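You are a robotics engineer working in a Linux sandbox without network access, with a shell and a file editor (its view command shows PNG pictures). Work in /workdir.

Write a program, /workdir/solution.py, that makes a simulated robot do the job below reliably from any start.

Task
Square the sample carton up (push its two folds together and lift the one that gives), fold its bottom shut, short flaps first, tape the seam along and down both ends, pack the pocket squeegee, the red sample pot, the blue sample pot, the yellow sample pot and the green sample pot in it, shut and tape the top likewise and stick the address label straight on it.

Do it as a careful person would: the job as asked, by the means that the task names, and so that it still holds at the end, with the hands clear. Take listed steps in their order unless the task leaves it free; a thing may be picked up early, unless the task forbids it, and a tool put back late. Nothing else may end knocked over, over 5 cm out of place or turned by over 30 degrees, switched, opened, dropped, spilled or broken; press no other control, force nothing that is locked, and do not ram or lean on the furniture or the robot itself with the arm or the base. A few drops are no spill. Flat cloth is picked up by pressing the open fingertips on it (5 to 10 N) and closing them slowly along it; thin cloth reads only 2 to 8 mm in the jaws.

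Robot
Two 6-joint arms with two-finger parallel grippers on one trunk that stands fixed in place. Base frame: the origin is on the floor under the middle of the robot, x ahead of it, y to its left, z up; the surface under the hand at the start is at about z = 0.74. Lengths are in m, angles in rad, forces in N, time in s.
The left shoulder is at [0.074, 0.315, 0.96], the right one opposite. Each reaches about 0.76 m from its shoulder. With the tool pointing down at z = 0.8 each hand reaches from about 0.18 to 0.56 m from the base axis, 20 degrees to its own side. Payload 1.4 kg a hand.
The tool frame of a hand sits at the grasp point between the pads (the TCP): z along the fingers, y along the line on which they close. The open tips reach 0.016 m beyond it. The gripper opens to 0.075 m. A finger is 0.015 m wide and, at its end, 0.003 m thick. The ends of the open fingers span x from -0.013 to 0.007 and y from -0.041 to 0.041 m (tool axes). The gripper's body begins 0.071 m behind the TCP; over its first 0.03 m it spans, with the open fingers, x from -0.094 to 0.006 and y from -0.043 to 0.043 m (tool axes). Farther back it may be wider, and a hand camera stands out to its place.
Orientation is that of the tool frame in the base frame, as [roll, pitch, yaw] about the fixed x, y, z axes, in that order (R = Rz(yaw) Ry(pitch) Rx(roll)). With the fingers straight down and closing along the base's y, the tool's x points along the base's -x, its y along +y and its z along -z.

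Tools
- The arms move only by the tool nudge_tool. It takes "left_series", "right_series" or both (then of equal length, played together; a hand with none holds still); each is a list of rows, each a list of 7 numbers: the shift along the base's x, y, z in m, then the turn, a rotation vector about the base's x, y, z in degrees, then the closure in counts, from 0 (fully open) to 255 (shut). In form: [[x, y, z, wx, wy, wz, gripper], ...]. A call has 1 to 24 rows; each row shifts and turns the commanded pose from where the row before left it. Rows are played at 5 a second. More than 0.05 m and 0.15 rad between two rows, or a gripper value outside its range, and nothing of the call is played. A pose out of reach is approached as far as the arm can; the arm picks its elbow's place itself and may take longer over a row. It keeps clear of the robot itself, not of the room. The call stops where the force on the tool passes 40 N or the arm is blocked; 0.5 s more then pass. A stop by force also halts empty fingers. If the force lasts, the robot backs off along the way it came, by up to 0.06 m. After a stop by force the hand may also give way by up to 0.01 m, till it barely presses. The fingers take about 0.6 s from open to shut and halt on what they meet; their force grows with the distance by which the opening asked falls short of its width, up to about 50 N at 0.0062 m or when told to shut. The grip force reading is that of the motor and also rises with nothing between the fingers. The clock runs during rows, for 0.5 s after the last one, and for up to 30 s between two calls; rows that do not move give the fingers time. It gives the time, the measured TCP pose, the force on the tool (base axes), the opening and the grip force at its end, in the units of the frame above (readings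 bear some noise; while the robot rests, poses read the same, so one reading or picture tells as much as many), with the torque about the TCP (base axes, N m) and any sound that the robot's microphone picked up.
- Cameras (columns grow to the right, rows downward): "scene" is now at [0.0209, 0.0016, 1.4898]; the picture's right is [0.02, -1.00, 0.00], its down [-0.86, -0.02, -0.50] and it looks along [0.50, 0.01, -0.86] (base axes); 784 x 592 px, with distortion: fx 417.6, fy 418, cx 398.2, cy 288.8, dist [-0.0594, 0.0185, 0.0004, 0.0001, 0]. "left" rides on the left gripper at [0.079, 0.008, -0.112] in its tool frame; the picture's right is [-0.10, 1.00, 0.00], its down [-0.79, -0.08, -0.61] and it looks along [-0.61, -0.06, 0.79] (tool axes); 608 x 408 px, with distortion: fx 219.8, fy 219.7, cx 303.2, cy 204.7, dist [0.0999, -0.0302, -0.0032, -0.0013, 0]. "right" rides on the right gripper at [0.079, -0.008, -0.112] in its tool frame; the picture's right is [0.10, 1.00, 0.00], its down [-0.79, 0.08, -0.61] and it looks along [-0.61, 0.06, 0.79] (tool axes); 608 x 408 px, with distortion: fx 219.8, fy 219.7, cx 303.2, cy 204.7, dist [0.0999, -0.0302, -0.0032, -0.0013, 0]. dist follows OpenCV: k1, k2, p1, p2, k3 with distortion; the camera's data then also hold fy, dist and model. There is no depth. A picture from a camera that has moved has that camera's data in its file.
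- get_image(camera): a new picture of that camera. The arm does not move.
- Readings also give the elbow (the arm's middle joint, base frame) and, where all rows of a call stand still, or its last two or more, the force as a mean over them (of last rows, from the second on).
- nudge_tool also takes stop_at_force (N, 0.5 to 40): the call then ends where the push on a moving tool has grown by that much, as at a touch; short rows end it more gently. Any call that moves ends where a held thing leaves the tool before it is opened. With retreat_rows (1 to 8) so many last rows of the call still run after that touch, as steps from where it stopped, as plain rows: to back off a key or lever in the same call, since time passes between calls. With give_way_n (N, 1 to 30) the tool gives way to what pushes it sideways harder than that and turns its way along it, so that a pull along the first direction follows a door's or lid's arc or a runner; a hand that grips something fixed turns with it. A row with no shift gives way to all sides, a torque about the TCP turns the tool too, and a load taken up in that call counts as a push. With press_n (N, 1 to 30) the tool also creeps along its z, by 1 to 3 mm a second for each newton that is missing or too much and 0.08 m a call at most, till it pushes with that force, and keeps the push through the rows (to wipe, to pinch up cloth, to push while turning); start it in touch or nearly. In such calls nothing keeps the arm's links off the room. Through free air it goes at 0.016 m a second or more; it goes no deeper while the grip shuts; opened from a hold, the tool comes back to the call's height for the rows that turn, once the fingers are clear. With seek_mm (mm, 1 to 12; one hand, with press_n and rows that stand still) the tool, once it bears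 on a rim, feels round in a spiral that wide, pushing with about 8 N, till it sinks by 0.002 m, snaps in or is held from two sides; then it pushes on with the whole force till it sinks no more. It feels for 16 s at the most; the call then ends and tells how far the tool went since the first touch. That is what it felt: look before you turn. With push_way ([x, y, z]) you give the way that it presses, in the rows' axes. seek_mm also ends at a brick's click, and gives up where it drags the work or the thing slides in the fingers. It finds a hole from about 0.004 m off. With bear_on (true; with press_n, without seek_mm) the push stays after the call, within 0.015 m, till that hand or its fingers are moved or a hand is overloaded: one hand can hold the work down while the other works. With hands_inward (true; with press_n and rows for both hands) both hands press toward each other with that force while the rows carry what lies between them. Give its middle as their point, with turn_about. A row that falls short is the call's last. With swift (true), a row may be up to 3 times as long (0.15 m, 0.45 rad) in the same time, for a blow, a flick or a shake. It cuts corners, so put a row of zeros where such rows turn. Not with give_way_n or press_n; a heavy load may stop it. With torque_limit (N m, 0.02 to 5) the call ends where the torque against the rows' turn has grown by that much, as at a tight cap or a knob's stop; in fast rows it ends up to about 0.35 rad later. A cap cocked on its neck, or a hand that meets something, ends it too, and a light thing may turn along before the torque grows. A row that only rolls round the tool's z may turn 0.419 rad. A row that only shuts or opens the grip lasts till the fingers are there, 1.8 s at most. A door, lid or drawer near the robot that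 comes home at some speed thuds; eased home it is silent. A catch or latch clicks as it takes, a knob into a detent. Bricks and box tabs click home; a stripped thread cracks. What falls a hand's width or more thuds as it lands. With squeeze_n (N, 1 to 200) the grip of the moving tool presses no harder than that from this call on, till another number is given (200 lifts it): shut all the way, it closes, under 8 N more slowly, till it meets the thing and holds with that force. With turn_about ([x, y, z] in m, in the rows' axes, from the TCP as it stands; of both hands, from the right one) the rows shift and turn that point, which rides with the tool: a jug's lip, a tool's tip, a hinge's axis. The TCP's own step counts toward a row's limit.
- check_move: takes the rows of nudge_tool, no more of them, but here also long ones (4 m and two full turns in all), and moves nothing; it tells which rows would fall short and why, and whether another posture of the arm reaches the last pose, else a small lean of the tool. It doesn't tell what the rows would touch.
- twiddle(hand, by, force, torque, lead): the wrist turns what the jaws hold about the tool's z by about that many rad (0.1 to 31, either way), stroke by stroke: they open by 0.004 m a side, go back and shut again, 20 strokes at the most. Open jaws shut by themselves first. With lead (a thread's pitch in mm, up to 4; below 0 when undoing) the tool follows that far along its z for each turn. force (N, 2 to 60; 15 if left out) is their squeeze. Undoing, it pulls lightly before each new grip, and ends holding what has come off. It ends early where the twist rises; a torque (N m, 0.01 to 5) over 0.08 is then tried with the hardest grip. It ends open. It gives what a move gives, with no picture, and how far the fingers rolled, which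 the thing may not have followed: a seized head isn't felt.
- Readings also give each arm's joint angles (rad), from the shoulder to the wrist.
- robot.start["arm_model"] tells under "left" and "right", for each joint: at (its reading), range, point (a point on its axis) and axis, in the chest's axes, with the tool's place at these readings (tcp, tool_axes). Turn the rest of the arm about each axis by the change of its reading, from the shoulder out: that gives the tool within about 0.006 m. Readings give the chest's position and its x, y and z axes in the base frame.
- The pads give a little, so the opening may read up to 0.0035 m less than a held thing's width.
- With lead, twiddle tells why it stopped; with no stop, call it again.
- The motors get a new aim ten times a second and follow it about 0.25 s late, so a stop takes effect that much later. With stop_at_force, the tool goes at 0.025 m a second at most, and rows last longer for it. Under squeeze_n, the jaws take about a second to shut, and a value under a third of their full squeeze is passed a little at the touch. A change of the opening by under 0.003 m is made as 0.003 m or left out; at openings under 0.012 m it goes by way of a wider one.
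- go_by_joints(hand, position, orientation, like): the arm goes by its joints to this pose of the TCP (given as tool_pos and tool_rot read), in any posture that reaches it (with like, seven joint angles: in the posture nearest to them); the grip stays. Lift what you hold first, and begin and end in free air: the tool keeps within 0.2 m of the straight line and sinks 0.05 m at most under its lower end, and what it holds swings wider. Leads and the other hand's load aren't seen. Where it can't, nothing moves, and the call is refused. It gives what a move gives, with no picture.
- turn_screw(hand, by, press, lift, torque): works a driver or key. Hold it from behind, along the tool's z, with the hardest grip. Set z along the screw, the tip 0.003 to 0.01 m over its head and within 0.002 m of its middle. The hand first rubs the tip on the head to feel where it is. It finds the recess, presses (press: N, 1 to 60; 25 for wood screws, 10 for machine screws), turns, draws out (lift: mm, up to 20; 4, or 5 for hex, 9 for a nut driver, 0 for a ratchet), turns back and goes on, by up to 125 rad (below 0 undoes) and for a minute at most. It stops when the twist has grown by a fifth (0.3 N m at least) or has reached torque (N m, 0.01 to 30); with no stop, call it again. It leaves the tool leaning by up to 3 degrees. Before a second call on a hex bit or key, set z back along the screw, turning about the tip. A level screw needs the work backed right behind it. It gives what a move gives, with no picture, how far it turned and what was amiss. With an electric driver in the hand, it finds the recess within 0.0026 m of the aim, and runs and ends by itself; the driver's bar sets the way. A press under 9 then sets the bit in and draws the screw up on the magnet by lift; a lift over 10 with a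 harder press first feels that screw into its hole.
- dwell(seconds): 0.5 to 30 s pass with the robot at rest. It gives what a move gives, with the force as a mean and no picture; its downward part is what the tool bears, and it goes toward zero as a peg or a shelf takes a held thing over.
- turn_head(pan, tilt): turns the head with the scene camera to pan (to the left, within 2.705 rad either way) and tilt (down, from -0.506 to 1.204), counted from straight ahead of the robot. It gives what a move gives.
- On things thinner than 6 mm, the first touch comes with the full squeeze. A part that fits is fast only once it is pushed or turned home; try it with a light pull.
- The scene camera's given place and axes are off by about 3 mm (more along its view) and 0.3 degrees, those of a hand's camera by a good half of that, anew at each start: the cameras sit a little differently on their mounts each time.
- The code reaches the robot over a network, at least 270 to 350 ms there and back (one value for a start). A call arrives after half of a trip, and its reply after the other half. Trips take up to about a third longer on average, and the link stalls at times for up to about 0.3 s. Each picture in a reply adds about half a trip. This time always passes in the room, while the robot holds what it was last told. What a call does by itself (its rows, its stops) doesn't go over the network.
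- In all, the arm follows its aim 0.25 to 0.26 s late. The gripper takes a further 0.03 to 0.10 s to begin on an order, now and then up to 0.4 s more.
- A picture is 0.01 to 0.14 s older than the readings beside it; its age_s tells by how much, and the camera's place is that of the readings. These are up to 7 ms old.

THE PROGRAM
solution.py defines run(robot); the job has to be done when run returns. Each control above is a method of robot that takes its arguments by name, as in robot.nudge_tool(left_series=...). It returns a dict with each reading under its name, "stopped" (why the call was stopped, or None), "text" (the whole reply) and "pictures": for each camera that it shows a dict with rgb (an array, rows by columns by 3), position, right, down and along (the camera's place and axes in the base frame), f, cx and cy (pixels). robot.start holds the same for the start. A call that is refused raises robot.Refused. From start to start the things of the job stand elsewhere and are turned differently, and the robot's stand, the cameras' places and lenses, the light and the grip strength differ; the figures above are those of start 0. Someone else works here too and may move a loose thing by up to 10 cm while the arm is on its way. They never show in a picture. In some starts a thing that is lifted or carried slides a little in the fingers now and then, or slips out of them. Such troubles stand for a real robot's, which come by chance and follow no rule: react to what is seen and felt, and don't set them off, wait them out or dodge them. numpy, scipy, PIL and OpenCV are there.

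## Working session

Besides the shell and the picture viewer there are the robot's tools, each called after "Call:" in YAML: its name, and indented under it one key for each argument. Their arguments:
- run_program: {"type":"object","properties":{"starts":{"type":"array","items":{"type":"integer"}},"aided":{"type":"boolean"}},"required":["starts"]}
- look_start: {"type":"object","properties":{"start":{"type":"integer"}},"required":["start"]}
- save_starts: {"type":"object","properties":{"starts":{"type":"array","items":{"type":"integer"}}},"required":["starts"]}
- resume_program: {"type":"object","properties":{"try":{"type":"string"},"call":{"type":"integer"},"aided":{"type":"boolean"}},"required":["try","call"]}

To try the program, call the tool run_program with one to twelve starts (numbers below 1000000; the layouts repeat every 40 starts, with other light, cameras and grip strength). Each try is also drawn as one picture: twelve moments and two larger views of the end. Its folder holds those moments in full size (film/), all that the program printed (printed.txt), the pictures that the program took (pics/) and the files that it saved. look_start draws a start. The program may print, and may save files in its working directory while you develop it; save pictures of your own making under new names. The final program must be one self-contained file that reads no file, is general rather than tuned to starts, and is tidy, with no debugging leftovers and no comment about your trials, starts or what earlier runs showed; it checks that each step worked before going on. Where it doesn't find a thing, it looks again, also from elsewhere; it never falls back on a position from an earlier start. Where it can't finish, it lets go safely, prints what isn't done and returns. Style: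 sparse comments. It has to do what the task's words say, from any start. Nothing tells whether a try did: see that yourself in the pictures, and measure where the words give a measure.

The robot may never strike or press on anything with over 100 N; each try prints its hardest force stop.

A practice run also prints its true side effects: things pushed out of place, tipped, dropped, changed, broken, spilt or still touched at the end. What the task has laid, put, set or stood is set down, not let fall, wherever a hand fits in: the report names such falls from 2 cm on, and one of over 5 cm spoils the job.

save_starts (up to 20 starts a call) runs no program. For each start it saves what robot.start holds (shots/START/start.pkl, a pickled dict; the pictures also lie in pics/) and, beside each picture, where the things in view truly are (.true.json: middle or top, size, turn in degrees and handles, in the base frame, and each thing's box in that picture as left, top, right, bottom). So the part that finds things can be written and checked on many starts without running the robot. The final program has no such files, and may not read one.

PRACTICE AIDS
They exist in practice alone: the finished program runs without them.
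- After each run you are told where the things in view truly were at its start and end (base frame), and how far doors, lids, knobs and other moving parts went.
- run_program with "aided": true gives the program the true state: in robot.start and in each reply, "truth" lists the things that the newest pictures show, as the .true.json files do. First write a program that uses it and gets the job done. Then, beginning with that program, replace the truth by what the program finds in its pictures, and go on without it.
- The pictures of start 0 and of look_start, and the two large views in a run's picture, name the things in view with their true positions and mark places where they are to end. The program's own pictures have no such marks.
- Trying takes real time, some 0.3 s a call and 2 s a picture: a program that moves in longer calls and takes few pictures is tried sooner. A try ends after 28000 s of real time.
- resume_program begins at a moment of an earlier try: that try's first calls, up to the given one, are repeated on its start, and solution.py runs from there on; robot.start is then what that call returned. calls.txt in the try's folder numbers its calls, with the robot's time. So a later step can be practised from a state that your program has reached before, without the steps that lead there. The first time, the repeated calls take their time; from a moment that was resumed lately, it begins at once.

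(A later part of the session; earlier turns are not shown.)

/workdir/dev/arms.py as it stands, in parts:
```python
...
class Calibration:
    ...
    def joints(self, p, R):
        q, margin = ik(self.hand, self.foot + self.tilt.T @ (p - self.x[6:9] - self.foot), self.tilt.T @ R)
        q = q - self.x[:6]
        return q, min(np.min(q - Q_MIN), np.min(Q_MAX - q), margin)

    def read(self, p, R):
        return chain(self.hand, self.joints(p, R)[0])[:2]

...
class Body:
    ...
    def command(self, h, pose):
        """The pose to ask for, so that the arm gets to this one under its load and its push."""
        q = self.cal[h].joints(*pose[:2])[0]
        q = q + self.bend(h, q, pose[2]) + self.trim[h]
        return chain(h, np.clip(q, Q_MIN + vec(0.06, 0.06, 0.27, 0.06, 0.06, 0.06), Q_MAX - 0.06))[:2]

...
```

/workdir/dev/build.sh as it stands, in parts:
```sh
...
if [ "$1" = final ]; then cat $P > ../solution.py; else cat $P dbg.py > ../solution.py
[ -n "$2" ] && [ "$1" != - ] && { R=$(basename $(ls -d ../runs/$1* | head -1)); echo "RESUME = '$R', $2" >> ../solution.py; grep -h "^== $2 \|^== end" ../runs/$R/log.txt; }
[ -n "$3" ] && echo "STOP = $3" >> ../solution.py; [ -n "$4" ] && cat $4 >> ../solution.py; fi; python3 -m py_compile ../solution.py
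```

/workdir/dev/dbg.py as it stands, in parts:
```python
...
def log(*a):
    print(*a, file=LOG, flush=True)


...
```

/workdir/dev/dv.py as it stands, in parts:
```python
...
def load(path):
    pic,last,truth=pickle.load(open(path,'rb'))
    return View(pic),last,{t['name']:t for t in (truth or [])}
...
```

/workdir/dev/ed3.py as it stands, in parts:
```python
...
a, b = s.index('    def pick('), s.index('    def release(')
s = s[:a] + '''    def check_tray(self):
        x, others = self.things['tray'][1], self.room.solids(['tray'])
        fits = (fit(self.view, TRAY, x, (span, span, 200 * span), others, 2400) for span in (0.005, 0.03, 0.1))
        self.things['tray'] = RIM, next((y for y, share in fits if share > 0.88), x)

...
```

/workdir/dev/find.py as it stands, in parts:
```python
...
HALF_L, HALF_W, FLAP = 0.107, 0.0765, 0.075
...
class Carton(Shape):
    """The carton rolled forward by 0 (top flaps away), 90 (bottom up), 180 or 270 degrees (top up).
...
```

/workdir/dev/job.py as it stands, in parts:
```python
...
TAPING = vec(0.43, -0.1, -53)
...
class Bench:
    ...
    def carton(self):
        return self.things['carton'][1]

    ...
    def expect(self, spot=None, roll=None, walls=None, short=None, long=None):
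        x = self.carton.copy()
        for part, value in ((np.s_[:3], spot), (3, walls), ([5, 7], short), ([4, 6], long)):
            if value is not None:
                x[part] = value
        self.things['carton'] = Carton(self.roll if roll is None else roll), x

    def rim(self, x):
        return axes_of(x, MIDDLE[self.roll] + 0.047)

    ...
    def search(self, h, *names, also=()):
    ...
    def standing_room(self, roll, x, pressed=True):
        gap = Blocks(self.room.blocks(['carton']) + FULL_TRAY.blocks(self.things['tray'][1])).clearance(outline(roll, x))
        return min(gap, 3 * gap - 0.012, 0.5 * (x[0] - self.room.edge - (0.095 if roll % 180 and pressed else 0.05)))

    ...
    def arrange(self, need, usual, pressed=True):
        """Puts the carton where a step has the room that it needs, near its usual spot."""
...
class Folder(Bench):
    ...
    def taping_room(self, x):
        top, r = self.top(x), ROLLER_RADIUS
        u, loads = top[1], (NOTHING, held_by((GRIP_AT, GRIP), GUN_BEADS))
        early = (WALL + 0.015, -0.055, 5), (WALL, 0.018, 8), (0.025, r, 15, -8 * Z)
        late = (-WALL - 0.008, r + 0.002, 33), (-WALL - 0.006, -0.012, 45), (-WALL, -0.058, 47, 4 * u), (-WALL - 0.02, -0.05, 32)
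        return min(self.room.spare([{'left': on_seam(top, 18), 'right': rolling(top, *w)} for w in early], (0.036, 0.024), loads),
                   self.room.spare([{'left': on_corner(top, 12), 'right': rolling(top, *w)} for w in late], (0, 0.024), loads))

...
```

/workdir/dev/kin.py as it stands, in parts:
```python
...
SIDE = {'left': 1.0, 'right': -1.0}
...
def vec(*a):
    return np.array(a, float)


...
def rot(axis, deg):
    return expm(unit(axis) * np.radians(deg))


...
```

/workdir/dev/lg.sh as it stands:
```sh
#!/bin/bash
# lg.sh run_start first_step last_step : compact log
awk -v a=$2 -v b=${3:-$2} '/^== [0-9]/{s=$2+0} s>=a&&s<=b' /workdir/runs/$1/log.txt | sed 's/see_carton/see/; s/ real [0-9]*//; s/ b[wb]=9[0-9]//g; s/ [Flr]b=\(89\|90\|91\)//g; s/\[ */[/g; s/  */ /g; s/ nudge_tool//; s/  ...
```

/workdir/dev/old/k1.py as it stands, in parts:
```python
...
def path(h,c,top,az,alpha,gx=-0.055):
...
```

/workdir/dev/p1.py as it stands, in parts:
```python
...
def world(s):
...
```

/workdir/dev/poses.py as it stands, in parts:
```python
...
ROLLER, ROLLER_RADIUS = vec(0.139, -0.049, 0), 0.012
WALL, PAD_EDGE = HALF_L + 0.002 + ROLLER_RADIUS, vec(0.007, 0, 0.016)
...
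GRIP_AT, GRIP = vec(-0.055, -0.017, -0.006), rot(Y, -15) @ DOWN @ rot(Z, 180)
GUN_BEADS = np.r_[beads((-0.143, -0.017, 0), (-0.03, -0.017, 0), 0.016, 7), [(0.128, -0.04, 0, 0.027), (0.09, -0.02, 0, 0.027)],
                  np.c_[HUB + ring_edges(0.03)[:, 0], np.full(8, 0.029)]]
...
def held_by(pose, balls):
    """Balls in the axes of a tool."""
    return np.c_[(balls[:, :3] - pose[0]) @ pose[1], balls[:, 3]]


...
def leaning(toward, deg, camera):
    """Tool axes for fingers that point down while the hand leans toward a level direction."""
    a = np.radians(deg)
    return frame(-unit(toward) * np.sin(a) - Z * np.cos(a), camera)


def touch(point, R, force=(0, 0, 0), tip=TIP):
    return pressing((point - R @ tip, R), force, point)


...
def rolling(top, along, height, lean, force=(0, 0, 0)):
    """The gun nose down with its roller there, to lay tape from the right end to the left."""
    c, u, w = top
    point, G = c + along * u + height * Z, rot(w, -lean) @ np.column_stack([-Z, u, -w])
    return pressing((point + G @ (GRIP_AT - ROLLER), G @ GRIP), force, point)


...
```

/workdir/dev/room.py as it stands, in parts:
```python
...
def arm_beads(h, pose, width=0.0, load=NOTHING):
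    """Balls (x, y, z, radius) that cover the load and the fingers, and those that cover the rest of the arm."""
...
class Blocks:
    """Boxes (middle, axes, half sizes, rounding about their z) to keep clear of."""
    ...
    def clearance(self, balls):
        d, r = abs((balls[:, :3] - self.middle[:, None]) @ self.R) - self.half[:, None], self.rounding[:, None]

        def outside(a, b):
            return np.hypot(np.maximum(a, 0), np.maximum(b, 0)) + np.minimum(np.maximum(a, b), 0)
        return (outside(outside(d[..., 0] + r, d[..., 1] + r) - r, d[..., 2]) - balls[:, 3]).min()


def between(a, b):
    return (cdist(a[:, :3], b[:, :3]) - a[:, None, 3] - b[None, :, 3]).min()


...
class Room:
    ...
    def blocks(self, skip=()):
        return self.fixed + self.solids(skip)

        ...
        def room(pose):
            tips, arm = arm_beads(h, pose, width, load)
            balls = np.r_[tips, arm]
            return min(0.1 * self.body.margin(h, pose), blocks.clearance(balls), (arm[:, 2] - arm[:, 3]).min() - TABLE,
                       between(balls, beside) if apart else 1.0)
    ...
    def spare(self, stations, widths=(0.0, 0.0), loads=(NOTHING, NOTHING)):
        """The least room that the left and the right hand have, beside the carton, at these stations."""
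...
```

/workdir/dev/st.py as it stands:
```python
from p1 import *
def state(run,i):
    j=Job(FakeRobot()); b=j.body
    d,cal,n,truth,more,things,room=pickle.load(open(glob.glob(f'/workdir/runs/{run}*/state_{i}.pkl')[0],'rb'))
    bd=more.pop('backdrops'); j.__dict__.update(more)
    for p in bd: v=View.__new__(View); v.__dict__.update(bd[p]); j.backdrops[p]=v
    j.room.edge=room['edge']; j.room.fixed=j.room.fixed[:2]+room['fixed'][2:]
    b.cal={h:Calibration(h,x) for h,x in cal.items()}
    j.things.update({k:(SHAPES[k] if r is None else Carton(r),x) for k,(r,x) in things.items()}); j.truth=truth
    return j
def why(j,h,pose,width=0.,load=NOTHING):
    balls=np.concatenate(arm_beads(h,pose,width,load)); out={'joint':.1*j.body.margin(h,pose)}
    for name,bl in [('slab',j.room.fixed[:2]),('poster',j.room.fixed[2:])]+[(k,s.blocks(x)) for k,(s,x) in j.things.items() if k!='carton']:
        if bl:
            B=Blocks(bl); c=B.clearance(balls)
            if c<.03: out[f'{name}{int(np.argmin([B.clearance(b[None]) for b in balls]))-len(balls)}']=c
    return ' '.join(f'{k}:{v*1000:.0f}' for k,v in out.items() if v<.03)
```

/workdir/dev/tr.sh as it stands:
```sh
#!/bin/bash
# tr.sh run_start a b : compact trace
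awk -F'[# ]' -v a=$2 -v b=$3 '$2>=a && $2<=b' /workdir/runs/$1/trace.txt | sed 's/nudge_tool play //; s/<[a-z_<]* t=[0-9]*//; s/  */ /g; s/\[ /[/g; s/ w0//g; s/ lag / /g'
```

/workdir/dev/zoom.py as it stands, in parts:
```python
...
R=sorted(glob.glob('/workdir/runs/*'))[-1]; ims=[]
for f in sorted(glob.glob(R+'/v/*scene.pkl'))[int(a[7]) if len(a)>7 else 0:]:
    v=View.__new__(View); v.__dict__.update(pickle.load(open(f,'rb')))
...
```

```bash
cd /workdir/dev && cat > y7.py <<'E'
from st import *
import dv
az,lean,cam=map(int,sys.argv[1:4])
def on_corner(top,force=0.,height=0.):
    c,u,w=top
    return touch(c-.07*u+.054*w+height*Z, leaning(rot(Z,az)@u,lean,rot(Z,cam)@u),-force*Z,vec(.004,0,.016))
dv.on_corner=on_corner
out=''
for s in range(40):
    j=world(s); j.carry=j.slide=lambda spot:j.expect(spot); res=[]
    for roll in (90,270):
        j.expect((.41,-.06,-90),roll,90); j.arrange(j.taping_room,TAPING); x=j.carton
        top=j.top(x); ld=held_by((GRIP_AT, GRIP), GUN_BEADS)
        ap=between(np.concatenate(arm_beads('left',on_corner(top),0))[-10:],np.concatenate(arm_beads('right',rolling(top,-WALL-.006,-.012,45),.024,ld)))
        res.append('%.0f/%.0f'%(1000*min(j.taping_room(x),j.standing_room(roll,x)),ap*1000))
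    out+=f'{s}:{" ".join(res)} | '
print(sys.argv[1:],out)
E
(./r y7.py 135 58 187 > /tmp/a.txt &) ; time ./r y7.py 145 61 193; sleep 15; cat /tmp/a.txt
```

```text
['145', '61', '193'] 0:15/11 8/15 | 1:15/11 6/19 | 2:13/11 12/13 | 3:15/11 23/21 | 4:15/11 23/21 | 5:15/11 14/18 | 6:15/11 23/21 | 7:15/11 12/19 | 8:12/10 14/10 | 9:15/11 23/21 | 10:15/11 23/21 | 11:15/11 11/17 | 12:15/11 21/17 | 13:13/9 13/12 | 14:15/11 23/21 | 15:15/11 12/14 | 16:15/11 7/15 | 17:15/11 23/21 | 18:15/11 23/21 | 19:15/11 8/15 | 20:15/11 23/21 | 21:15/11 23/21 | 22:11/11 11/21 | 23:15/11 23/21 | 24:17/13 17/13 | 25:15/11 23/21 | 26:15/11 23/21 | 27:17/13 6/18 | 28:15/11 23/21 | 29:15/11 19/21 | 30:15/11 11/17 | 31:15/11 13/25 | 32:15/11 10/19 | 33:4/-0 -4/21 | 34:15/11 23/21 | 35:15/11 11/18 | 36:15/11 14/18 | 37:15/11 23/21 | 38:15/11 6/19 | 39:15/11 23/21 | 
['135', '58', '187'] 0:12/8 20/18 | 1:12/8 6/20 | 2:12/8 11/18 | 3:12/8 20/22 | 4:12/8 20/22 | 5:12/8 13/19 | 6:12/8 20/22 | 7:12/8 12/21 | 8:14/10 15/41 | 9:12/8 20/22 | 10:12/8 20/22 | 11:12/8 11/20 | 12:12/8 20/16 | 13:16/12 12/8 | 14:12/8 20/22 | 15:12/8 11/14 | 16:12/8 19/18 | 17:12/8 20/22 | 18:12/8 20/22 | 19:12/8 12/10 | 20:12/8 20/22 | 21:12/8 20/22 | 22:11/8 11/22 | 23:12/8 20/22 | 24:15/11 14/11 | 25:12/8 20/22 | 26:12/8 20/22 | 27:15/11 6/19 | 28:12/8 20/22 | 29:12/8 19/22 | 30:12/8 13/18 | 31:12/8 12/15 | 32:12/8 10/20 | 33:4/17 -4/24 | 34:12/8 20/22 | 35:12/8 11/18 | 36:12/8 13/19 | 37:12/8 20/22 | 38:12/8 6/20 | 39:12/8 20/22 | 
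real	1m0.384s
user	1m0.141s
sys	0m0.060s
```

```bash
cd /workdir/dev && cat > y8.py <<'E'
from st import *
for s in (64,66,67,68,69,70,71,72,74,75,76):
    a=state(f'076_start{s}',1); b=world(s%40)
    print(s,'edge %.3f %.3f'%(a.room.edge,b.room.edge),'poster',a.room.fixed[2][0][:2].round(3),b.room.fixed[2][0][:2].round(3),'feeder',a.things['feeder'][1].round(3),b.things['feeder'][1].round(3),'foot',a.body.cal['left'].x[6:9].round(3),a.body.cal['right'].x[6:9].round(3))
E
./r y8.py
```

```text
Traceback (most recent call last):
  File "/workdir/dev/y8.py", line 3, in <module>
    a=state(f'076_start{s}',1); b=world(s%40)
  File "/workdir/dev/st.py", line 4, in state
    d,cal,n,truth,more,things,room=pickle.load(open(glob.glob(f'/workdir/runs/{run}*/state_{i}.pkl')[0],'rb'))
                                                    ~~~~~~~~~~~~~~~~~~~~~~~~~~~~~~~~~~~~~~~~~~~~~~~~^^^
IndexError: list index out of range
```

```bash
cd /workdir/dev && ls -d ../runs/076*; ls ../runs/076_start64 | head -30 | tr '\n' ' '; sed -i 's/(64,66/(66/' y8.py; ./r y8.py
```

```text
../runs/076_start64
../runs/076_start66
../runs/076_start67
../runs/076_start68
../runs/076_start69
../runs/076_start70
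../runs/076_start71
../runs/076_start72
../runs/076_start74
../runs/076_start75
../runs/076_start76
../runs/076_start77
calls.txt film.png log.txt printed.txt solution.py state_0.pkl trace.txt v Traceback (most recent call last):
  File "/workdir/dev/y8.py", line 3, in <module>
    a=state(f'076_start{s}',1); b=world(s%40)
  File "/workdir/dev/st.py", line 4, in state
    d,cal,n,truth,more,things,room=pickle.load(open(glob.glob(f'/workdir/runs/{run}*/state_{i}.pkl')[0],'rb'))
                                                    ~~~~~~~~~~~~~~~~~~~~~~~~~~~~~~~~~~~~~~~~~~~~~~~~^^^
IndexError: list index out of range
```

```bash
cd /workdir/dev && for s in 64 66 67 68 69 70 71 72 74 75 76; do echo $s $(ls ../runs/076_start$s | grep state | sed 's/state_//; s/.pkl//' | tr '\n' ' ') v:$(ls ../runs/076_start$s/v | wc -l); done; df -h /workdir | tail -1; du -sh ../runs
```

```text
64 0 v:105
66 0 v:118
67 0 1 10 11 12 13 2 3 4 5 6 7 8 9 v:104
68 0 1 10 11 12 13 14 15 16 17 2 3 4 5 6 7 8 9 v:126
69 0 v:121
70 0 v:143
71 0 1 10 11 12 13 14 15 16 17 2 3 4 5 6 7 8 9 v:122
72 0 1 10 11 12 13 14 15 2 3 4 5 6 7 8 9 v:103
74 0 1 10 11 12 13 14 15 16 17 2 3 4 5 6 7 8 9 v:109
75 0 1 10 11 12 13 14 15 16 17 2 3 4 5 6 7 8 9 v:120
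76 0 1 10 11 12 13 14 15 16 17 2 3 4 5 6 7 8 9 v:142
/dev/vda        252G   14G   68G  18% /
13G	../runs
```

```bash
cd /workdir/dev && sed -i 's/(66,67,68,69,70,71/(67,68,71/' y8.py; ./r y8.py; set -f; W=170 ./lg.sh 076_start64 7 13 | grep -v "search\|grip\|hover\|arranged" | head -50
```

```text
67 edge 0.234 0.238 poster [ 0.704 -0.041] [ 0.704 -0.009] feeder [  0.532  -0.288 -86.093] [  0.534  -0.291 -86.   ] foot [-0.014  0.002  0.003] [0.004 0.002 0.002]
== 7 open its top call 426 t=978
 #437 see [371 -16 -91.4 88.1 0 -27 0 -28] 0.71 | T lt=-28 rt=-27
== 8 pack the squeegee call 437 t=1008
 #466 see [372 -16 -91.7 88.1 0 -27 0 -28] 0.73 | T lt=-28 rt=-27
 put_in True {'s': '[-18 -2 757.0 3.0 11]'}
== 9 pack the red pot call 467 t=1068
 #497 see [372 -14 -91.6 88.1 0 -27 0 -28] 0.74 | T lt=-28 rt=-27
 put_in True {'s': '[-58 -3 758.0 0.0 6]', 'r': '[5 44 766.0 5.0 0]'}
== 10 pack the blue pot call 498 t=1125
 #529 see [371 -15 -91.1 88.1 0 -27 0 -28] 0.77 | T lt=-28 rt=-27
 put_in True {'s': '[-60 -1 758.0 0.0 3]', 'r': '[5 44 766.0 5.0 0]', 'b': '[10 -38 767.0 5.0 0]'}
== 11 pack the yellow pot call 530 t=1183
 #560 see [374 -15 -90.8 88.1 0 -27 0 -28] 0.76 | T lt=-28 rt=-27
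 put_in True {'s': '[-60 -3 758.0 0.0 4]', 'r': '[5 42 766.0 4.0 0]', 'b': '[9 -41 767.0 5.0 0]', 'y': '[70 43 768.0 0.0 0]'}
== 12 pack the green pot call 561 t=1238
 #592 see [374 -15 -90.9 88.1 0 -27 0 -28] 0.75 | T lt=-28 rt=-27
 put_in True {'s': '[-60 -3 758.0 0.0 4]', 'r': '[5 42 766.0 4.0 0]', 'b': '[10 -41 767.0 5.0 0]', 'y': '[72 48 768.0 0.0 0]', 'g': '[70 -23 768.0 0.0 -0]'}
== 13 fold the short top flaps call 593 t=1294
 #606 see [302 -6 -94.7 88.1 0 8 0 -5] 0.70 | T lt=-6 rt=-6
 #620 see [408 -60 -90.7 88.1 0 -8 0 5] 0.75 | T rt=-6 rw=88
 #628 ['stopped in row 14 (right hand): the force on the tool passed its limit at 47 N (the readings are from after the stop); the commanded pose is now the m']
 ** #628 TROUBLE an arm was stopped play<move<through<fold_short<attempt
 #634 see [408 -59 -91.3 88.1 0 -8 0 5] 0.76 | T rt=-6 rw=88
 #642 ['stopped in row 13 (right hand): the force on the tool passed its limit at 59 N (the readings are from after the stop); the commanded pose is now the m']
 ** #642 TROUBLE an arm was stopped play<move<through<fold_short<attempt
 #648 see [408 -58 -91.5 88.1 0 -9 0 5] 0.76 | T rt=-6 rw=88
 #661 see [329 -53 -94.9 88.1 0 14 0 10] 0.70 | T rt=-6 rw=88
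 #668 ['stopped in row 9 (left hand): the force on the tool passed its limit at 46 N (the readings are from after the stop); the commanded pose is now the mea']
 ** #668 TROUBLE an arm was stopped play<move<through<fold_short<attempt
 #674 see [327 -51 -95.6 88.1 0 13 0 9] 0.72 | T rt=-6 rw=88
 #686 see [292 -48 -98.5 88.1 0 16 0 66] 0.62 | T rt=-6 rw=88
 #699 see [344 -55 -91.1 88.1 0 16 0 7] 0.74 | T rt=-6 rw=88
 #712 see [301 -54 -91.5 88.1 0 16 0 8] 0.67 | T rt=-6 rw=88
 #726 see [406 -61 -90.4 88.1 0 15 0 5] 0.72 | T rt=-6 rw=88
 #734 ['stopped in row 14 (right hand): the force on the tool passed its limit at 47 N (the readings are from after the stop); the commanded pose is now the m']
 ** #734 TROUBLE an arm was stopped play<move<through<fold_short<attempt
", line 2633, in run
 job.attempt(step)
 ~~~~~~~~~~~^^^^^^
 File "solution.py", line 2430, in attempt
 return step()
 File "solution.py", line 1836, in fold_short
 body.through([station(x, share, first) for share in np.linspace(0.07, 1, 14)], step=0.012)
 ~~~~~~~~~~~~^^^^^^^^^^^^^^^^^^^^^^^^^^^^^^^^^^^^^^^^^^^^^^^^^^^^^^^^^^^^^^^^^^^^^^^^^^^^^^
 File "solution.py", line 305, in through
 self.move(**{h: [s[h] for s in stations] for h in stations[0]}, **options)
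 ~~~~~~~~~^^^^^^^^^^^^^^^^^^^^^^^^^^^^^^^^^^^^^^^^^^^^^^^^^^^^^^^^^^^^^^^^^
 File "solution.py", line 2514, in _g
 r = f(*a, **k)
 File "solution.py", line 302, in moveTraceback (most recent call last):
  File "/workdir/dev/y8.py", line 4, in <module>
    print(s,'edge %.3f %.3f'%(a.room.edge,b.room.edge),'poster',a.room.fixed[2][0][:2].round(3),b.room.fixed[2][0][:2].round(3),'feeder',a.things['feeder'][1].round(3),b.things['feeder'][1].round(3),'foot',a.body.cal['left'].x[6:9].round(3),a.body.cal['right'].x[6:9].round(3))
                                                                ~~~~~~~~~~~~^^^
IndexError: list index out of range
```

```bash
cd /workdir/dev && cat > y9.py <<'E'
from st import *
import re
for d in sorted(glob.glob('/workdir/runs/07[456]_start*')):
    run=os.path.basename(d); L=open(d+'/log.txt').read()
    m=re.search(r'== 13 .*call (\d+)',L)
    if not m: continue
    n=int(m[1]); fs=sorted(int(os.path.basename(f)[:4]) for f in glob.glob(d+'/v/*scene.pkl'))
    a=[k for k in fs if k<=n]; b=[k for k in fs if k>n+4]
    if not a or not b: continue
    s=''
    for k in (a[-1],b[0]):
        T=lv(run,k).truth
        s+=f' #{k} '+' '.join(''.join(w[:2] for w in k[14:].split())+'=%.1f'%T[k]['now'] for k in sorted(T) if 'now' in T[k] and 'bottom' not in k)
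    print(run[:3],run[9:],s.replace('tofl',''))
T=lv('076_start64',592).truth
for k in T:
    if 'carton' in k: print(k,T[k]['centre'],T[k]['size'],T[k].get('now'))
E
./r y9.py; set -f; ./tr.sh 076_start64 594 605; ./tr.sh 076_start72 592 600
```

```text
076 64  #592 le=-28.0 ri=-27.3 #606 le=-6.4 ri=-6.4
076 66  #632 le=-24.6 ri=-24.2 #647 ri=-19.8 riwa=87.9
076 67  #652 le=-25.7 ri=-22.2 #667 ri=-20.2 riwa=88.5
076 68  #667 le=-25.3 ri=-20.3 #682 ri=-20.0 riwa=89.0
076 69  #654 ba=0.6 ri=-19.1 riwa=87.7 #669 ba=0.6 ri=-19.1 riwa=87.7
076 70  #723 le=-25.0 ri=-23.2 #737 
076 71  #702 le=-23.0 ri=-22.6 #717 
076 72  #589 ri=-25.9 riwa=87.4 #603 ri=78.5 riwa=87.5
076 74  #621 le=-25.4 ri=-22.8 #635 ri=-19.8 riwa=87.9
076 75  #700 le=-24.4 ri=-21.0 #715 
076 76  #773 ri=-23.4 riwa=87.4 #787 ri=73.6 riwa=87.4
sample carton [0.451, -0.014, 0.792] [0.21, 0.101, 0.004] None
#594 begin 
#595 begin | l [338 150 947] [-4 -2 0] 1d F [4 0 0] | r [337 -183 944] [1 -2 -3] 1d F [0 0 0] 
#597 descend | l [340 149 888] [-2 -2 1] 1d F [1 0 1] | r [336 -181 887] [0 -1 0] 0d F [0 -1 1] 
#598 descend | l [339 151 885] [-2 0 -2] 0d F [-4 -2 0] | r [336 -181 887] [-1 -1 0] 0d F [0 -1 1] 
#599 descend | l [342 151 888] [0 0 1] 0d F [-2 0 0] | r [336 -181 887] [-1 -1 0] 0d F [1 -1 0] 
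#600 fold_short | l [343 94 893] [2 29 65] 9d F [3 10 4] | r [336 -127 895] [-1 -43 60] 6d F [-1 -12 3] 
#601 fold_short | l [331 105 843] [-9 40 16] 7d F [-2 7 20] | r [329 -129 845] [-8 -45 10] 8d F [-5 -14 20] 
#602 dwell wait fold_short | l [331 105 843] [-9 40 16] 7d F [-2 7 21] | r [329 -129 845] [-8 -45 10] 8d F [-4 -14 21] 
#603 fold_short | l [336 97 865] [-4 44 -26] 12d F [2 8 -2] | r [329 -125 865] [-8 -42 -26] 12d F [-2 -9 -2] 
#604 rise | l [332 97 924] [-8 43 -27] 12d F [0 11 -5] | r [327 -125 923] [-11 -43 -28] 12d F [-1 -10 -7] 
#605 park 
#592 begin | l [333 116 946] [5 0 -1] 1d F [1 1 -1] | r [319 -215 949] [1 0 2] 1d F [-1 -1 1] 
#594 descend | l [332 116 887] [5 0 1] 1d F [1 1 1] | r [320 -215 890] [1 1 3] 1d F [0 -1 2] 
#595 descend | l [328 116 885] [1 0 -1] 0d F [1 0 0] | r [318 -215 886] [0 1 0] 0d F [0 1 1] 
#596 descend | l [327 116 885] [0 0 -2] 0d F [1 0 0] | r [318 -215 887] [0 1 0] 0d F [0 0 1] 
#597 fold_short | l [323 33 901] [-2 3 73] 15d F [4 3 3] | r [321 -137 904] [-1 -18 69] 12d F [-2 -3 2] 
#598 fold_short | l [318 43 818] [-7 14 -10] 4d F [-3 -4 5] | r [317 -125 825] [-5 -6 -10] 2d F [-1 2 2] 
#599 dwell wait fold_short | l [318 43 818] [-7 13 -9] 4d F [-1 -5 4] | r [317 -125 825] [-5 -6 -10] 2d F [0 3 1] 
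#600 fold_short | l [323 17 888] [-2 -1 -3] 1d F [0 -1 -1] | r [319 -117 885] [-2 0 -5] 1d F [5 3 -1] Traceback (most recent call last):
  File "/workdir/dev/y9.py", line 17, in <module>
    if 'carton' in k: print(k,T[k]['centre'],T[k]['size'],T[k].get('now'))
                                             ~~~~^^^^^^^^
KeyError: 'size'
```

```bash
cd /workdir/dev && cat ov.py; python3 ov.py 076_start64 437 592 620 634; sed -n 1,175p find.py
```

```text
from dv import *
# ov.py run n... : crops round the carton with the expected model
from f2 import draw
ims=[]
for n in sys.argv[2:]:
    v=lv(sys.argv[1],int(n)); r,x=v.things['carton']
    im=draw(v,Carton(r),x,2,130,100) if v.name=='scene' else cv2.resize(v.rgb[::-1,::-1,::-1],(520,349),interpolation=cv2.INTER_AREA)
    cv2.putText(im,n,(3,14),0,0.5,(0,255,255),1); ims.append(im)
sheet('b',ims,min(3,len(ims)))


POTS = {'red': 2, 'blue': 221, 'yellow': 52, 'green': 135}
HALF_L, HALF_W, FLAP = 0.107, 0.0765, 0.075
MIDDLE = {0: 0.0785, 90: 0.126, 180: 0.0785, 270: 0.0528}


def turns(axis, deg):
    return Rotation.from_rotvec(np.radians(np.reshape(deg, (-1, 1))) * axis).as_matrix()


def box_edges(half, least=0.02):
    steps, edges = np.linspace(-0.85, 0.85, 6), []
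    for k in np.flatnonzero(2 * vec(*half) > least):
        for a, b in ((-1, -1), (-1, 1), (1, -1), (1, 1)):
            edges.append(np.roll(np.c_[steps, np.full(6, a), np.full(6, b)], k, axis=1) * half)
    return np.array(edges)


def ring_edges(radius):
    a = np.linspace(0, 2 * PI, 48, endpoint=False).reshape(8, 6)
    return radius * np.stack([np.cos(a), np.sin(a), 0 * a], -1)


class Shape:
    """Boxes, upright drums and level rings that stand on the table at x, y and a turn in degrees; a fourth number raises them."""

    def __init__(self, boxes=(), drums=(), rings=()):
        self.centres = np.array([part[0] for part in (*boxes, *drums, *rings)], float)
        self.solids = [(vec(*half), 0.0) for _, half in boxes] + [(vec(r, r, h), r) for _, r, h in drums]
        self.edges = [box_edges(half) for _, half in boxes] + [np.zeros((0, 6, 3))] * len(drums) + [ring_edges(r) for _, r in rings]

    def local(self, x):
        return np.broadcast_to(self.centres, (len(x), *self.centres.shape)), np.broadcast_to(np.eye(3), (len(x), len(self.centres), 3, 3))

    def varied(self, x, changes):
        return x + changes

    def parts(self, x):
        (p, R), turn = self.local(x), turns(Z, x[:, 2])
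        return np.c_[x[:, :2], TABLE + x[:, -1] * (x.shape[1] == 4)][:, None] + p @ turn.transpose(0, 2, 1), turn[:, None] @ R

    def blocks(self, x):
        p, R = self.parts(np.array([x], float))
        return [(p[0, i], R[0, i], *solid) for i, solid in enumerate(self.solids)]

    def points(self, x, chosen=None):
        p, R = self.parts(x)
        local = np.concatenate(self.edges)
        part = np.concatenate([np.full(len(e), i) for i, e in enumerate(self.edges)])
        if chosen is not None:
            local, part = local[chosen], part[chosen]
        return p[:, part, None] + local @ R[:, part].transpose(0, 1, 3, 2)


class Carton(Shape):
    """The carton rolled forward by 0 (top flaps away), 90 (bottom up), 180 or 270 degrees (top up).
    After x, y and turn come the angle of its walls and the folds of the near, right, far and left flap at its open end."""

    def __init__(self, roll):
        self.roll = roll
        self.solids = [(vec(*half), 0.0) for w, h, f in 2 * [(0.105, 0.0505, 0.1005), (0.075, 0.0465, 0.071)]
                       for half in ((w, h, 0.002), (f, FLAP / 2, 0.002), (f, FLAP / 2, 0.002))]
        self.edges = [box_edges(half) for half, _ in self.solids]

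    def varied(self, x, changes):
        """The upper wall of the lying tube, which shows best, stays put while the others lean."""
        y = x + changes
        if not self.roll:
            y[:, :2] += 0.075 * (np.cos(np.radians(x[..., 3])) - np.cos(np.radians(y[:, 3])))[:, None] * turns(Z, y[:, 2])[:, :2, 0]
        return y

    def local(self, x):
        n, shear = len(x), x[:, 3]
        p, R, corner = [], [], np.zeros((n, 3))
        for i in range(4):
            wall = turns(-Y, i // 2 * 180 + i % 2 * shear)
            w, h, _ = self.solids[3 * i][0]
            middle = corner + wall @ vec(w, 0, -0.0017)
            corner = corner + wall @ vec(2 * w, 0, 0)
            p.append(middle), R.append(wall)
            for end in (-1, 1):
                shut = end == -1 and self.roll > 90
                fold = np.full(n, 90.0) if shut else x[:, 4 + (i if self.roll < 270 else (2 - i) % 4)] * ((end == -1) == (self.roll <= 90))
                flap = wall @ turns(X, end * fold)
                p.append(middle + wall @ vec(0, end * h, 0) + flap @ vec(0, end * FLAP / 2, 0)), R.append(flap)
        p, R = np.stack(p, 1), np.stack(R, 1)
        p = p - p[:, ::3].mean(1, keepdims=True)
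        roll = rot(-X, self.roll)
        height = MIDDLE[self.roll] if self.roll else 0.0037 + 0.075 * np.sin(np.radians(shear))[:, None, None]
        return p @ roll.T + height * Z, roll @ R


MOUTH = Carton(0)
MOUTH.edges = [e[(e[:, :, 1] < -0.036).all(1) & (i % 3 == 1)] for i, e in enumerate(MOUTH.edges)]
POT = Shape(drums=[((0, 0, 0.025), 0.027, 0.0208)], rings=[((0, 0, 0.046), 0.027)])
SQUEEGEE = Shape([((0, 0.011, 0.015), (0.045, 0.016, 0.011)), ((0, -0.016, 0.015), (0.045, 0.011, 0.003))])
TRAY = Shape([((0, 0, 0.011), (0.085, 0.125, 0.001))])
FEEDER = Shape([((0, 0.026, 0.037), (0.06, 0.059, 0.037)), ((0, 0, 0.075), (0.038, 0.057, 0.0003))])
GUN = Shape([((-0.092, -0.017, 0.027), (0.062, 0.012, 0.014))], [((0.036, 0.009, 0.027), 0.053, 0.0265), ((0.128, -0.04, 0.027), 0.026, 0.0265)],
            [((0.036, 0.009, 0.055), 0.037), ((0.036, 0.009, 0.054), 0.053)])


def in_sight(view, points, blocks):
    seen = (points - view.p) @ view.R[:, 2] > 0.03
    for centre, R, half, rounding in blocks:
        start, d = (points - centre) @ R, (view.p - points) @ R + 1e-9
        t = np.stack([(s * np.maximum(half - 0.0004 - vec(0.2, 0.2, 0) * rounding, 1e-4) - start) / d for s in (-1, 1)])
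        seen &= (t.min(0).max(-1) > t.max(0).min(-1)) | (t.max(0).min(-1) < 0)
    return seen


def slopes(view, blur):
    """Gradients of the colours, relative to the brightness around; none on the robot or where the backdrop has the same."""
    if view.free is None:
        view.free = 1 - robot_mask(view).astype(np.float32)
    if blur not in view.slopes:
        picture = view.rgb.astype(np.float32)
        scale = blur * view.free / (cv2.GaussianBlur(picture.mean(2), (0, 0), 3 * blur + 2) + 20)
        smooth = cv2.GaussianBlur(picture, (0, 0), blur)
        found = [g * scale[..., None] for g in np.gradient(smooth, axis=(1, 0))]
        if view.backdrop:
            middle = vec(0.5, -0.1, TABLE)
            shift = np.c_[np.eye(2), view.project(middle) - view.backdrop.project(middle)]
            fresh = [g - cv2.warpAffine(old, shift, (view.w, view.h)) for g, old in zip(found, slopes(view.backdrop, blur))]
            before, after = (cv2.GaussianBlur((gx * gx + gy * gy).sum(2), (0, 0), blur)[..., None] for gx, gy in (found, fresh))
            found = [np.where(after < before, new, g) for g, new in zip(found, fresh)]
        view.slopes[blur] = found
    return view.slopes[blur]


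def backdrop(view, flat):
    """The picture with the flat carton blanked out."""
    view.free = 1 - robot_mask(view).astype(np.float32)
    hull = cv2.convexHull(view.project(Carton(0).points(flat[None]).reshape(-1, 3)).astype(np.int32))
    cv2.polylines(view.free, [hull], True, 0, 15)
    cv2.fillConvexPoly(view.free, hull, 0)
    view.slopes = {}
    return view


def edge_strength(view, points, seen, blur):
    px = view.project(points).astype(np.float32)
    t = np.gradient(px, axis=-2)
    t *= seen[..., None] / (np.linalg.norm(t, axis=-1, keepdims=True) + 1e-6)
    flat = px.reshape(len(px), -1, 2)
    gx, gy = (cv2.remap(g, flat, None, cv2.INTER_LINEAR).reshape(*px.shape[:-1], 3) for g in slopes(view, blur))
    return np.linalg.norm((gx * t[..., 1:] - gy * t[..., :1]).sum(-2), axis=-1) / np.maximum(seen.sum(-1), 1)


def fit(view, shape, guess, span, others=(), count=1200):
    """The shape's numbers within span of the guess that best explain the picture's edges, and the share found."""
    rng, best, span = np.random.default_rng(0), vec(*guess), vec(*span)
    x = shape.varied(best, span * rng.uniform(-1, 1, (count, len(span))))
    spread = span * 1.5 / count ** (1 / max(3, np.count_nonzero(span)))
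    for _ in range(9):
        points = shape.points(best[None])[0]
        seen = in_sight(view, points, shape.blocks(best) + list(others))
        chosen = seen.sum(1) > 2
        if not chosen.any():
            return best, 0.0
        px = view.project(points[chosen])
        pixels = np.linalg.norm(view.project(shape.points(best[None] + spread * (np.arange(len(span)) < 3), chosen)[0]) - px, axis=-1).mean()
        blur = min((0.8, 1.3, 2.0, 3.0, 4.5), key=lambda b: abs(b - 0.6 * pixels))
        weight = seen[chosen].mean(1) * np.sqrt(np.linalg.norm(px[:, 0] - px[:, -1], axis=1))
        strength = np.concatenate([edge_strength(view, shape.points(part, chosen), seen[chosen], blur) for part in np.array_split(x, len(x) // 1200 + 1)])
        order = np.argsort(-(np.log1p(strength / 0.05) @ weight))
        best, found = x[order[0]], np.tanh(strength[order[0]] / 0.05)
        changed = (rng.random((400, len(span))) < 0.7) & (np.arange(400) % 20 > 0)[:, None]
        x = shape.varied(np.repeat(x[order[:20]], 20, axis=0), spread * rng.normal(size=changed.shape) * changed)
        spread = spread * 0.68
    free = view.sample(shape.points(best[None], chosen)[0], view.free).mean(1)
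    return best, float(found @ weight / max(free @ weight, 0.5 * weight.sum()))
```

View /workdir/pics/b.png

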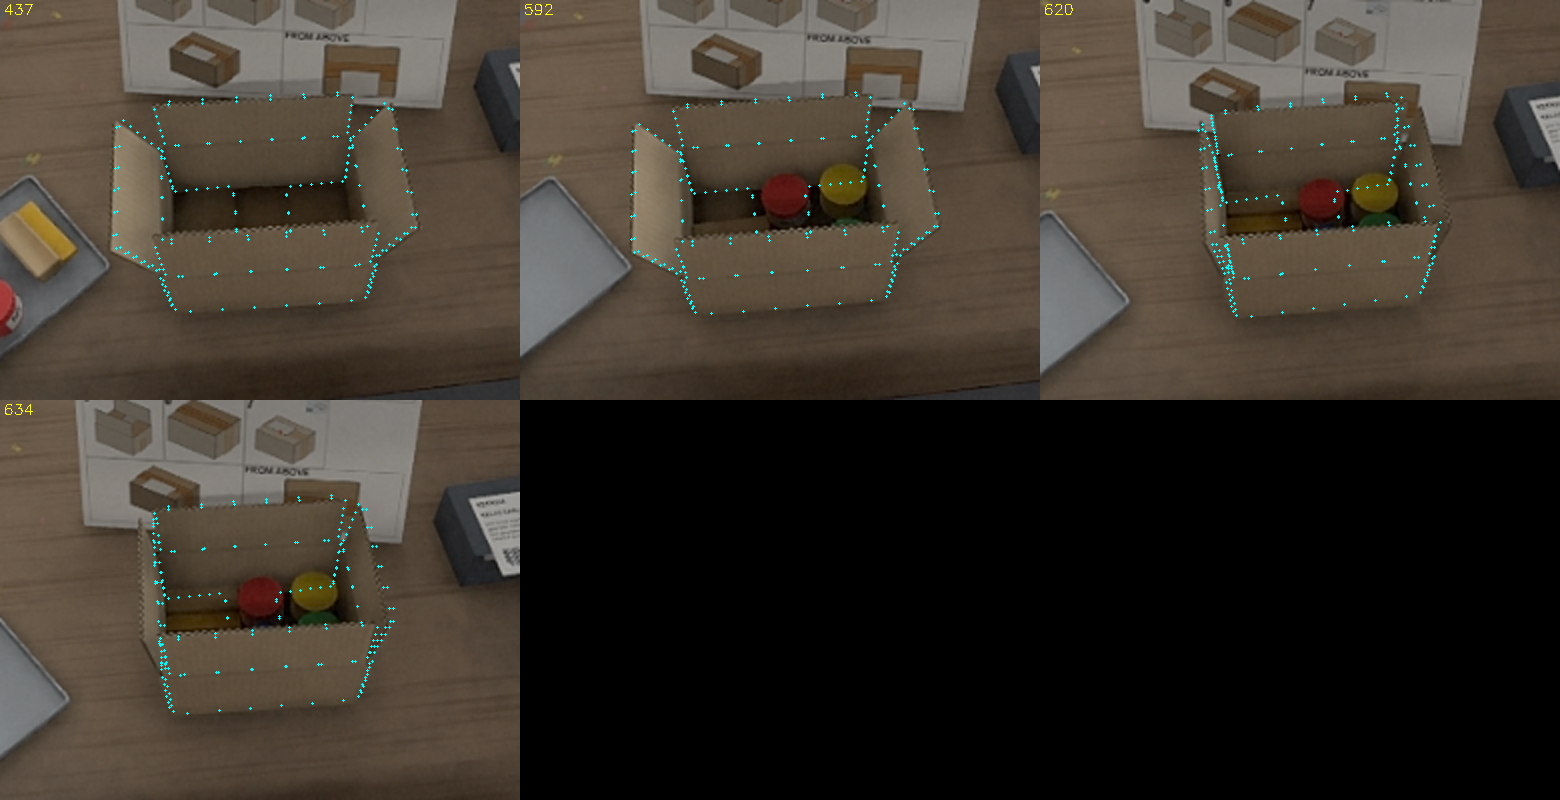

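```bash
cd /workdir/dev && set -f; W=150 ./lg.sh 076_start67 8 8 | grep -v "search\|grip\|arranged" | head -20; ./tr.sh 076_start67 478 500 | cut -c1-110; cat > y10.py <<'E'
from st import *
def inside_long_flap(h,side,rim,angle,moment,lean,cam):
    c,u,w=rim
    n,a=side*w,np.radians(angle)
    out=n*np.cos(a)+Z*np.sin(a)
    point=c+0.004*Z+HALF_W*n+0.055*(Z*np.cos(a)-n*np.sin(a))-0.005*out
    return touch(point,leaning(-SIDE[h]*u,lean,-cam*SIDE[h]*u),moment/0.055*out)
js=[state(f'076_start{s}',13) for s in (67,68,71,72,74,75,76)]
for far,lean,cam in product((1,-1),(10,25),(1,-1)):
    print(far,lean,cam,[round(1000*j.room.spare([{h:inside_long_flap(h,far*SIDE[h],j.rim(j.carton),a,m,lean,cam) for h in SIDE} for a,m in ((24,0),(-20,.38))])) for j in js],
      [js[0].body.cal[h].joints(*js[0].body.command(h,inside_long_flap(h,far*SIDE[h],js[0].rim(js[0].carton),-20,.38,lean,cam)))[0].round(1).tolist() for h in SIDE])
E
./r y10.py
```

```text
== 8 pack the squeegee call 452 t=1050
 #466 see [339 -7 -75.8 89.4 0 -27 0 -27] 0.84 | T lt=-28 rt=-22
 #474 hover squeegee [457 385 -115.8] err [-3 7 -0.8] 0.98
 #480 still_there -0.05
 #480 lower_in failed
 #482 see [280 -72 -59.4 89.4 0 -27 0 -27] 0.82 | T rt=-22 rw=88
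 #484 still_there -0.01
 #484 lower_in failed
 #486 see [239 -127 -89.2 89.4 0 -27 0 -27] 0.74 | T Ft=13 rt=-22 rw=88
 #502 see [257 -128 -93.5 89.4 0 -27 0 -27] 0.65 | T Ft=11 rt=-22 rw=88
 put_in True {'s': '[-10 -19 758.0 2.0 192]'}
#478 lower_in | l [345 -12 972] [5 6 1] 1d F [-2 5 -3] w54 
#479 turn_head look look | l [346 -13 972] [6 5 1] 1d F [0 2 -1] w54 
#481 park 
#483 lower_in | l [310 -85 985] [25 -1 14] 7d F [-1 8 -2] w54 
#485 park 
#487 lower_in | l [238 -139 972] [1 -1 1] 1d F [-4 11 -5] w54 
#489 lower_in | l [238 -138 970] [0 0 -1] 0d F [-1 1 -1] w54 
#490 lower_in | l [236 -135 877] [-2 3 -6] 1d F [2 -5 0] w54 
#491 lower_in | l [239 -138 884] [1 1 0] 0d F [-4 10 -2] w54 
#492 lower_in | l [240 -142 857] [2 -3 8] 1d F [0 -1 1] w54 
#493 lower_in | l [238 -139 847] [0 0 -1] 0d F [1 0 -1] w54 
#494 lower_in | l [238 -138 831] [1 1 0] 0d F [-4 9 0] w54 
#495 lower_in | l [237 -141 813] [0 -2 7] 1d F [0 1 3] w54 
#496 lower_in | l [240 -141 787] [2 -3 6] 1d F [0 -2 2] w54 
#497 put_in | l [239 -141 783] [2 -2 6] 1d F [0 0 1] w54 
#498 release | l [238 -138 780] [0 1 3] 1d F [-1 -1 1] w62 
#499 put_in | l [239 -138 958] [1 0 -8] 1d F [4 -10 2] w62 
1 10 1 [-11, -36, -38, -65, -36, -43, -28] [[0.6, 0.9, 0.8, 1.3, 1.5, -0.5], [0.9, 0.2, 1.9, 1.1, 1.3, -0.9]]
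1 10 -1 [-53, -34, -32, -28, -32, -37, -41] [[0.5, 0.6, 1.4, 1.0, 1.5, 2.0], [0.7, 0.1, 2.1, 1.1, 1.3, 2.0]]
1 25 1 [-23, -17, -17, -20, -18, -16, -20] [[0.5, 0.6, 1.3, 0.9, 1.4, -0.6], [0.8, 0.1, 2.1, 0.9, 1.1, -1.0]]
1 25 -1 [-51, -31, -29, -19, -30, -34, -38] [[0.4, 0.4, 1.7, 0.7, 1.3, 2.0], [0.6, 0.0, 2.3, 0.9, 1.1, 1.9]]
-1 10 1 [-62, -82, -86, -38, -86, -85, -37] [[1.0, 0.5, 1.4, 1.2, 1.4, -0.1], [0.7, 0.9, 0.9, 1.2, 1.4, -1.1]]
-1 10 -1 [-89, -63, -61, -47, -62, -66, -73] [[1.0, 0.3, 1.9, 1.0, 1.4, 2.0], [0.5, 0.7, 1.1, 1.0, 1.4, 1.9]]
-1 25 1 [-29, -35, -31, -20, -37, -35, -13] [[1.0, 0.3, 1.8, 0.8, 1.3, -0.1], [0.6, 0.7, 1.1, 1.0, 1.1, -1.2]]
-1 25 -1 [-88, -61, -59, -43, -61, -64, -71] [[1.0, 0.1, 2.2, 0.6, 1.3, 2.0], [0.4, 0.7, 1.3, 0.9, 1.1, 1.8]]
```

```bash
cd /workdir/dev && cat > y10.py <<'E'
from st import *
def inside_long_flap(h,side,rim,angle,moment,lean,cam,pitch):
    c,u,w=rim
    n,a=side*w,np.radians(angle)
    out=n*np.cos(a)+Z*np.sin(a)
    point=c+0.004*Z+HALF_W*n+0.058*(Z*np.cos(a)-n*np.sin(a))-0.005*out
    return touch(point,rot(u,pitch)@leaning(-SIDE[h]*u,lean,-np.cos(np.radians(cam))*SIDE[h]*u-np.sin(np.radians(cam))*w),moment/0.058*out)
js=[state(f'076_start{s}',13) for s in (67,68,71,72,74,75,76)]+[state(f'076_start{s}',3) for s in (67,68,71,72)]
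for far,lean,cam,pitch in product((1,),(35,42,50),(0,25,50),(0,12)):
    j=js[1]; B=Blocks(Carton(270).blocks(np.r_[j.carton[:4],-22,-28,-22,-28]))
    own=min(B.clearance(arm_beads(h,inside_long_flap(h,far*SIDE[h],j.rim(j.carton),a,0,lean,cam,pitch))[1]) for h in SIDE for a in (24,-20))
    fin=[round(1000*B.clearance(arm_beads(h,inside_long_flap(h,far*SIDE[h],j.rim(j.carton),-22,0,lean,cam,pitch))[0])) for h in SIDE]
    print(far,lean,cam,pitch,[round(1000*j.room.spare([{h:inside_long_flap(h,far*SIDE[h],j.rim(j.carton),a,m,lean,cam,pitch) for h in SIDE} for a,m in ((24,0),(-20,.38))])) for j in js],round(own*1000),fin)
E
./r y10.py
```

```text
1 35 0 0 [13, 13, 13, 13, 13, 13, 13, -60, -62, -55, 13] 29 [-1, -1]
1 35 0 12 [13, 13, 13, 13, 13, 13, 13, 0, -2, 7, 13] 28 [-2, 0]
1 35 25 0 [17, 17, 17, 17, 17, 17, 17, -79, -81, -74, 9] 35 [-2, -3]
1 35 25 12 [18, 18, 18, 18, 18, 18, 18, -21, -23, -15, 18] 25 [0, -3]
1 35 50 0 [33, 33, 33, 33, 33, 33, 33, -85, -86, -81, 2] 43 [-3, -3]
1 35 50 12 [39, 39, 39, 39, 39, 39, 39, -28, -30, -23, 39] 38 [-4, -3]
1 42 0 0 [19, 19, 19, 19, 19, 19, 19, -31, -32, -26, 19] 13 [-1, -1]
1 42 0 12 [21, 21, 21, 21, 21, 21, 21, 21, 21, 21, 21] 12 [-2, -1]
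1 42 25 0 [39, 39, 39, 39, 39, 39, 39, -52, -53, -48, 31] 19 [-2, -3]
1 42 25 12 [34, 34, 34, 34, 34, 34, 34, 4, 3, 9, 34] 9 [0, -4]
1 42 50 0 [54, 54, 54, 39, 54, 54, 54, -57, -58, -54, 24] 33 [-3, -3]
1 42 50 12 [59, 59, 59, 59, 59, 59, 59, -3, -5, 1, 59] 24 [-4, -3]
1 50 0 0 [43, 43, 43, 43, 43, 43, 43, 4, 3, 7, 43] -3 [-2, -2]
1 50 0 12 [45, 45, 45, 45, 45, 45, 45, 45, 45, 45, 45] -3 [-3, -2]
1 50 25 0 [65, 65, 63, 52, 66, 66, 66, -21, -21, -18, 56] 2 [-2, -3]
1 50 25 12 [64, 64, 64, 37, 64, 64, 57, 32, 31, 35, 64] -8 [0, -4]
1 50 50 0 [64, 64, 63, 36, 66, 66, 66, -26, -26, -24, 49] 20 [-3, -4]
1 50 50 12 [62, 69, 67, 47, 72, 72, 51, 24, 23, 27, 71] 9 [-3, -5]
```

```bash
cd /workdir/dev && cat > y5.py <<'E'
from st import *
r=ROLLER_RADIUS
def gaps(j,x):
    top=j.top(x); u=top[1]; out=[]
    L=on_corner(top,14); j.body.load['right']=3.7,GRIP.T@(vec(.015,0,0)-GRIP_AT)
    for w in ((-0.105,r+.008,32),(-WALL - 0.008, r + 0.002, 33),(-WALL - 0.008, -0.002, 38), (-WALL - 0.006, -0.012, 45),(-WALL, -0.014, 47,4*u),(-WALL, -0.036, 47,4*u)):
        Rr=rolling(top,*w)
        a=np.concatenate(arm_beads('left',j.body.command('left',L),0)); b=np.concatenate(arm_beads('right',j.body.command('right',Rr),.024))
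        a1=np.concatenate(arm_beads('left',j.body.cal['left'].read(*L[:2]),0))
        out.append('%.0f,%.0f/%.0f'%(1000*between(a,b),1000*between(a1,b),1000*between(np.concatenate(arm_beads('left',L,0)),np.concatenate(arm_beads('right',Rr,.024)))))
    print(x[:3].round(3),out)
j=state('076_start72',15); gaps(j,np.r_[.342,-.189,-71.6,j.carton[3:]])
for s,i in ((72,6),(68,6),(68,16),(71,6),(71,16),(74,6),(74,16),(75,6),(75,16),(76,6),(76,16)):
    j=state(f'076_start{s}',i); gaps(j,j.carton)
for s in (67,68,71,72,74,75,76):
    a=state(f'076_start{s}',1); b=world(s%40)
    print(s,'edge %.3f %.3f'%(a.room.edge,b.room.edge),'poster',[f[0][:2].round(3) for f in a.room.fixed[2:]],b.room.fixed[2][0][:2].round(3),'feeder',a.things['feeder'][1].round(3),b.things['feeder'][1].round(3))
E
./r y5.py
```

```text
[  0.342  -0.189 -71.6  ] ['34,34/35', '14,17/21', '6,14/21', '8,20/24', '26,30/27', '32,37/36']
[  0.369  -0.214 -59.091] ['84,78/73', '65,60/58', '51,53/57', '42,52/58', '61,70/61', '67,79/69']
[  0.432  -0.045 -42.306] ['59,56/63', '41,42/52', '33,38/56', '36,43/59', '53,60/62', '60,70/73']
[  0.424  -0.105 -55.997] ['36,36/47', '19,21/37', '16,25/43', '23,34/45', '43,53/48', '53,64/59']
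[  0.405  -0.138 -52.489] ['70,68/66', '51,49/53', '39,43/53', '35,44/56', '56,66/58', '65,75/68']
[  0.412  -0.093 -55.574] ['34,36/48', '19,24/40', '21,30/46', '27,39/50', '47,55/51', '57,65/59']
[  0.436  -0.133 -50.978] ['63,56/64', '42,39/50', '27,30/49', '20,30/51', '40,51/53', '48,59/63']
[  0.425  -0.103 -56.349] ['24,25/45', '8,11/35', '7,18/41', '13,26/43', '32,41/46', '42,50/56']
[  0.431  -0.131 -53.235] ['72,66/57', '53,45/42', '35,34/41', '25,32/43', '44,51/45', '50,59/54']
[  0.418  -0.099 -57.591] ['35,33/42', '15,20/31', '12,21/38', '19,30/40', '39,46/44', '47,54/51']
[  0.428  -0.13  -52.358] ['64,58/60', '43,39/46', '27,29/45', '20,28/47', '40,48/50', '47,56/59']
[  0.43  -0.1  -54.97] ['32,33/48', '15,16/37', '10,19/43', '16,28/46', '37,44/49', '45,52/60']
67 edge 0.234 0.238 poster [array([ 0.704, -0.041])] [ 0.704 -0.009] feeder [  0.532  -0.288 -86.093] [  0.534  -0.291 -86.   ]
68 edge 0.280 0.282 poster [] [ 0.748 -0.152] feeder [   0.584   -0.367 -106.212] [   0.584   -0.371 -106.   ]
71 edge 0.214 0.214 poster [array([ 0.705, -0.051])] [ 0.712 -0.048] feeder [  0.485  -0.337 -97.469] [  0.487  -0.337 -97.   ]
72 edge 0.214 0.214 poster [array([ 0.57 , -0.036])] [ 0.64  -0.079] feeder [  0.484  -0.347 -90.238] [  0.484  -0.35  -90.   ]
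74 edge 0.284 0.284 poster [array([ 0.73 , -0.021])] [ 0.731 -0.047] feeder [  0.588  -0.387 -81.006] [  0.587  -0.388 -81.   ]
75 edge 0.234 0.234 poster [array([ 0.734, -0.004])] [ 0.7   -0.066] feeder [  0.532  -0.329 -84.396] [  0.534  -0.333 -84.   ]
76 edge 0.214 0.214 poster [array([ 0.675, -0.175])] [ 0.656 -0.166] feeder [  0.495  -0.438 -83.575] [  0.5    -0.434 -83.   ]
```

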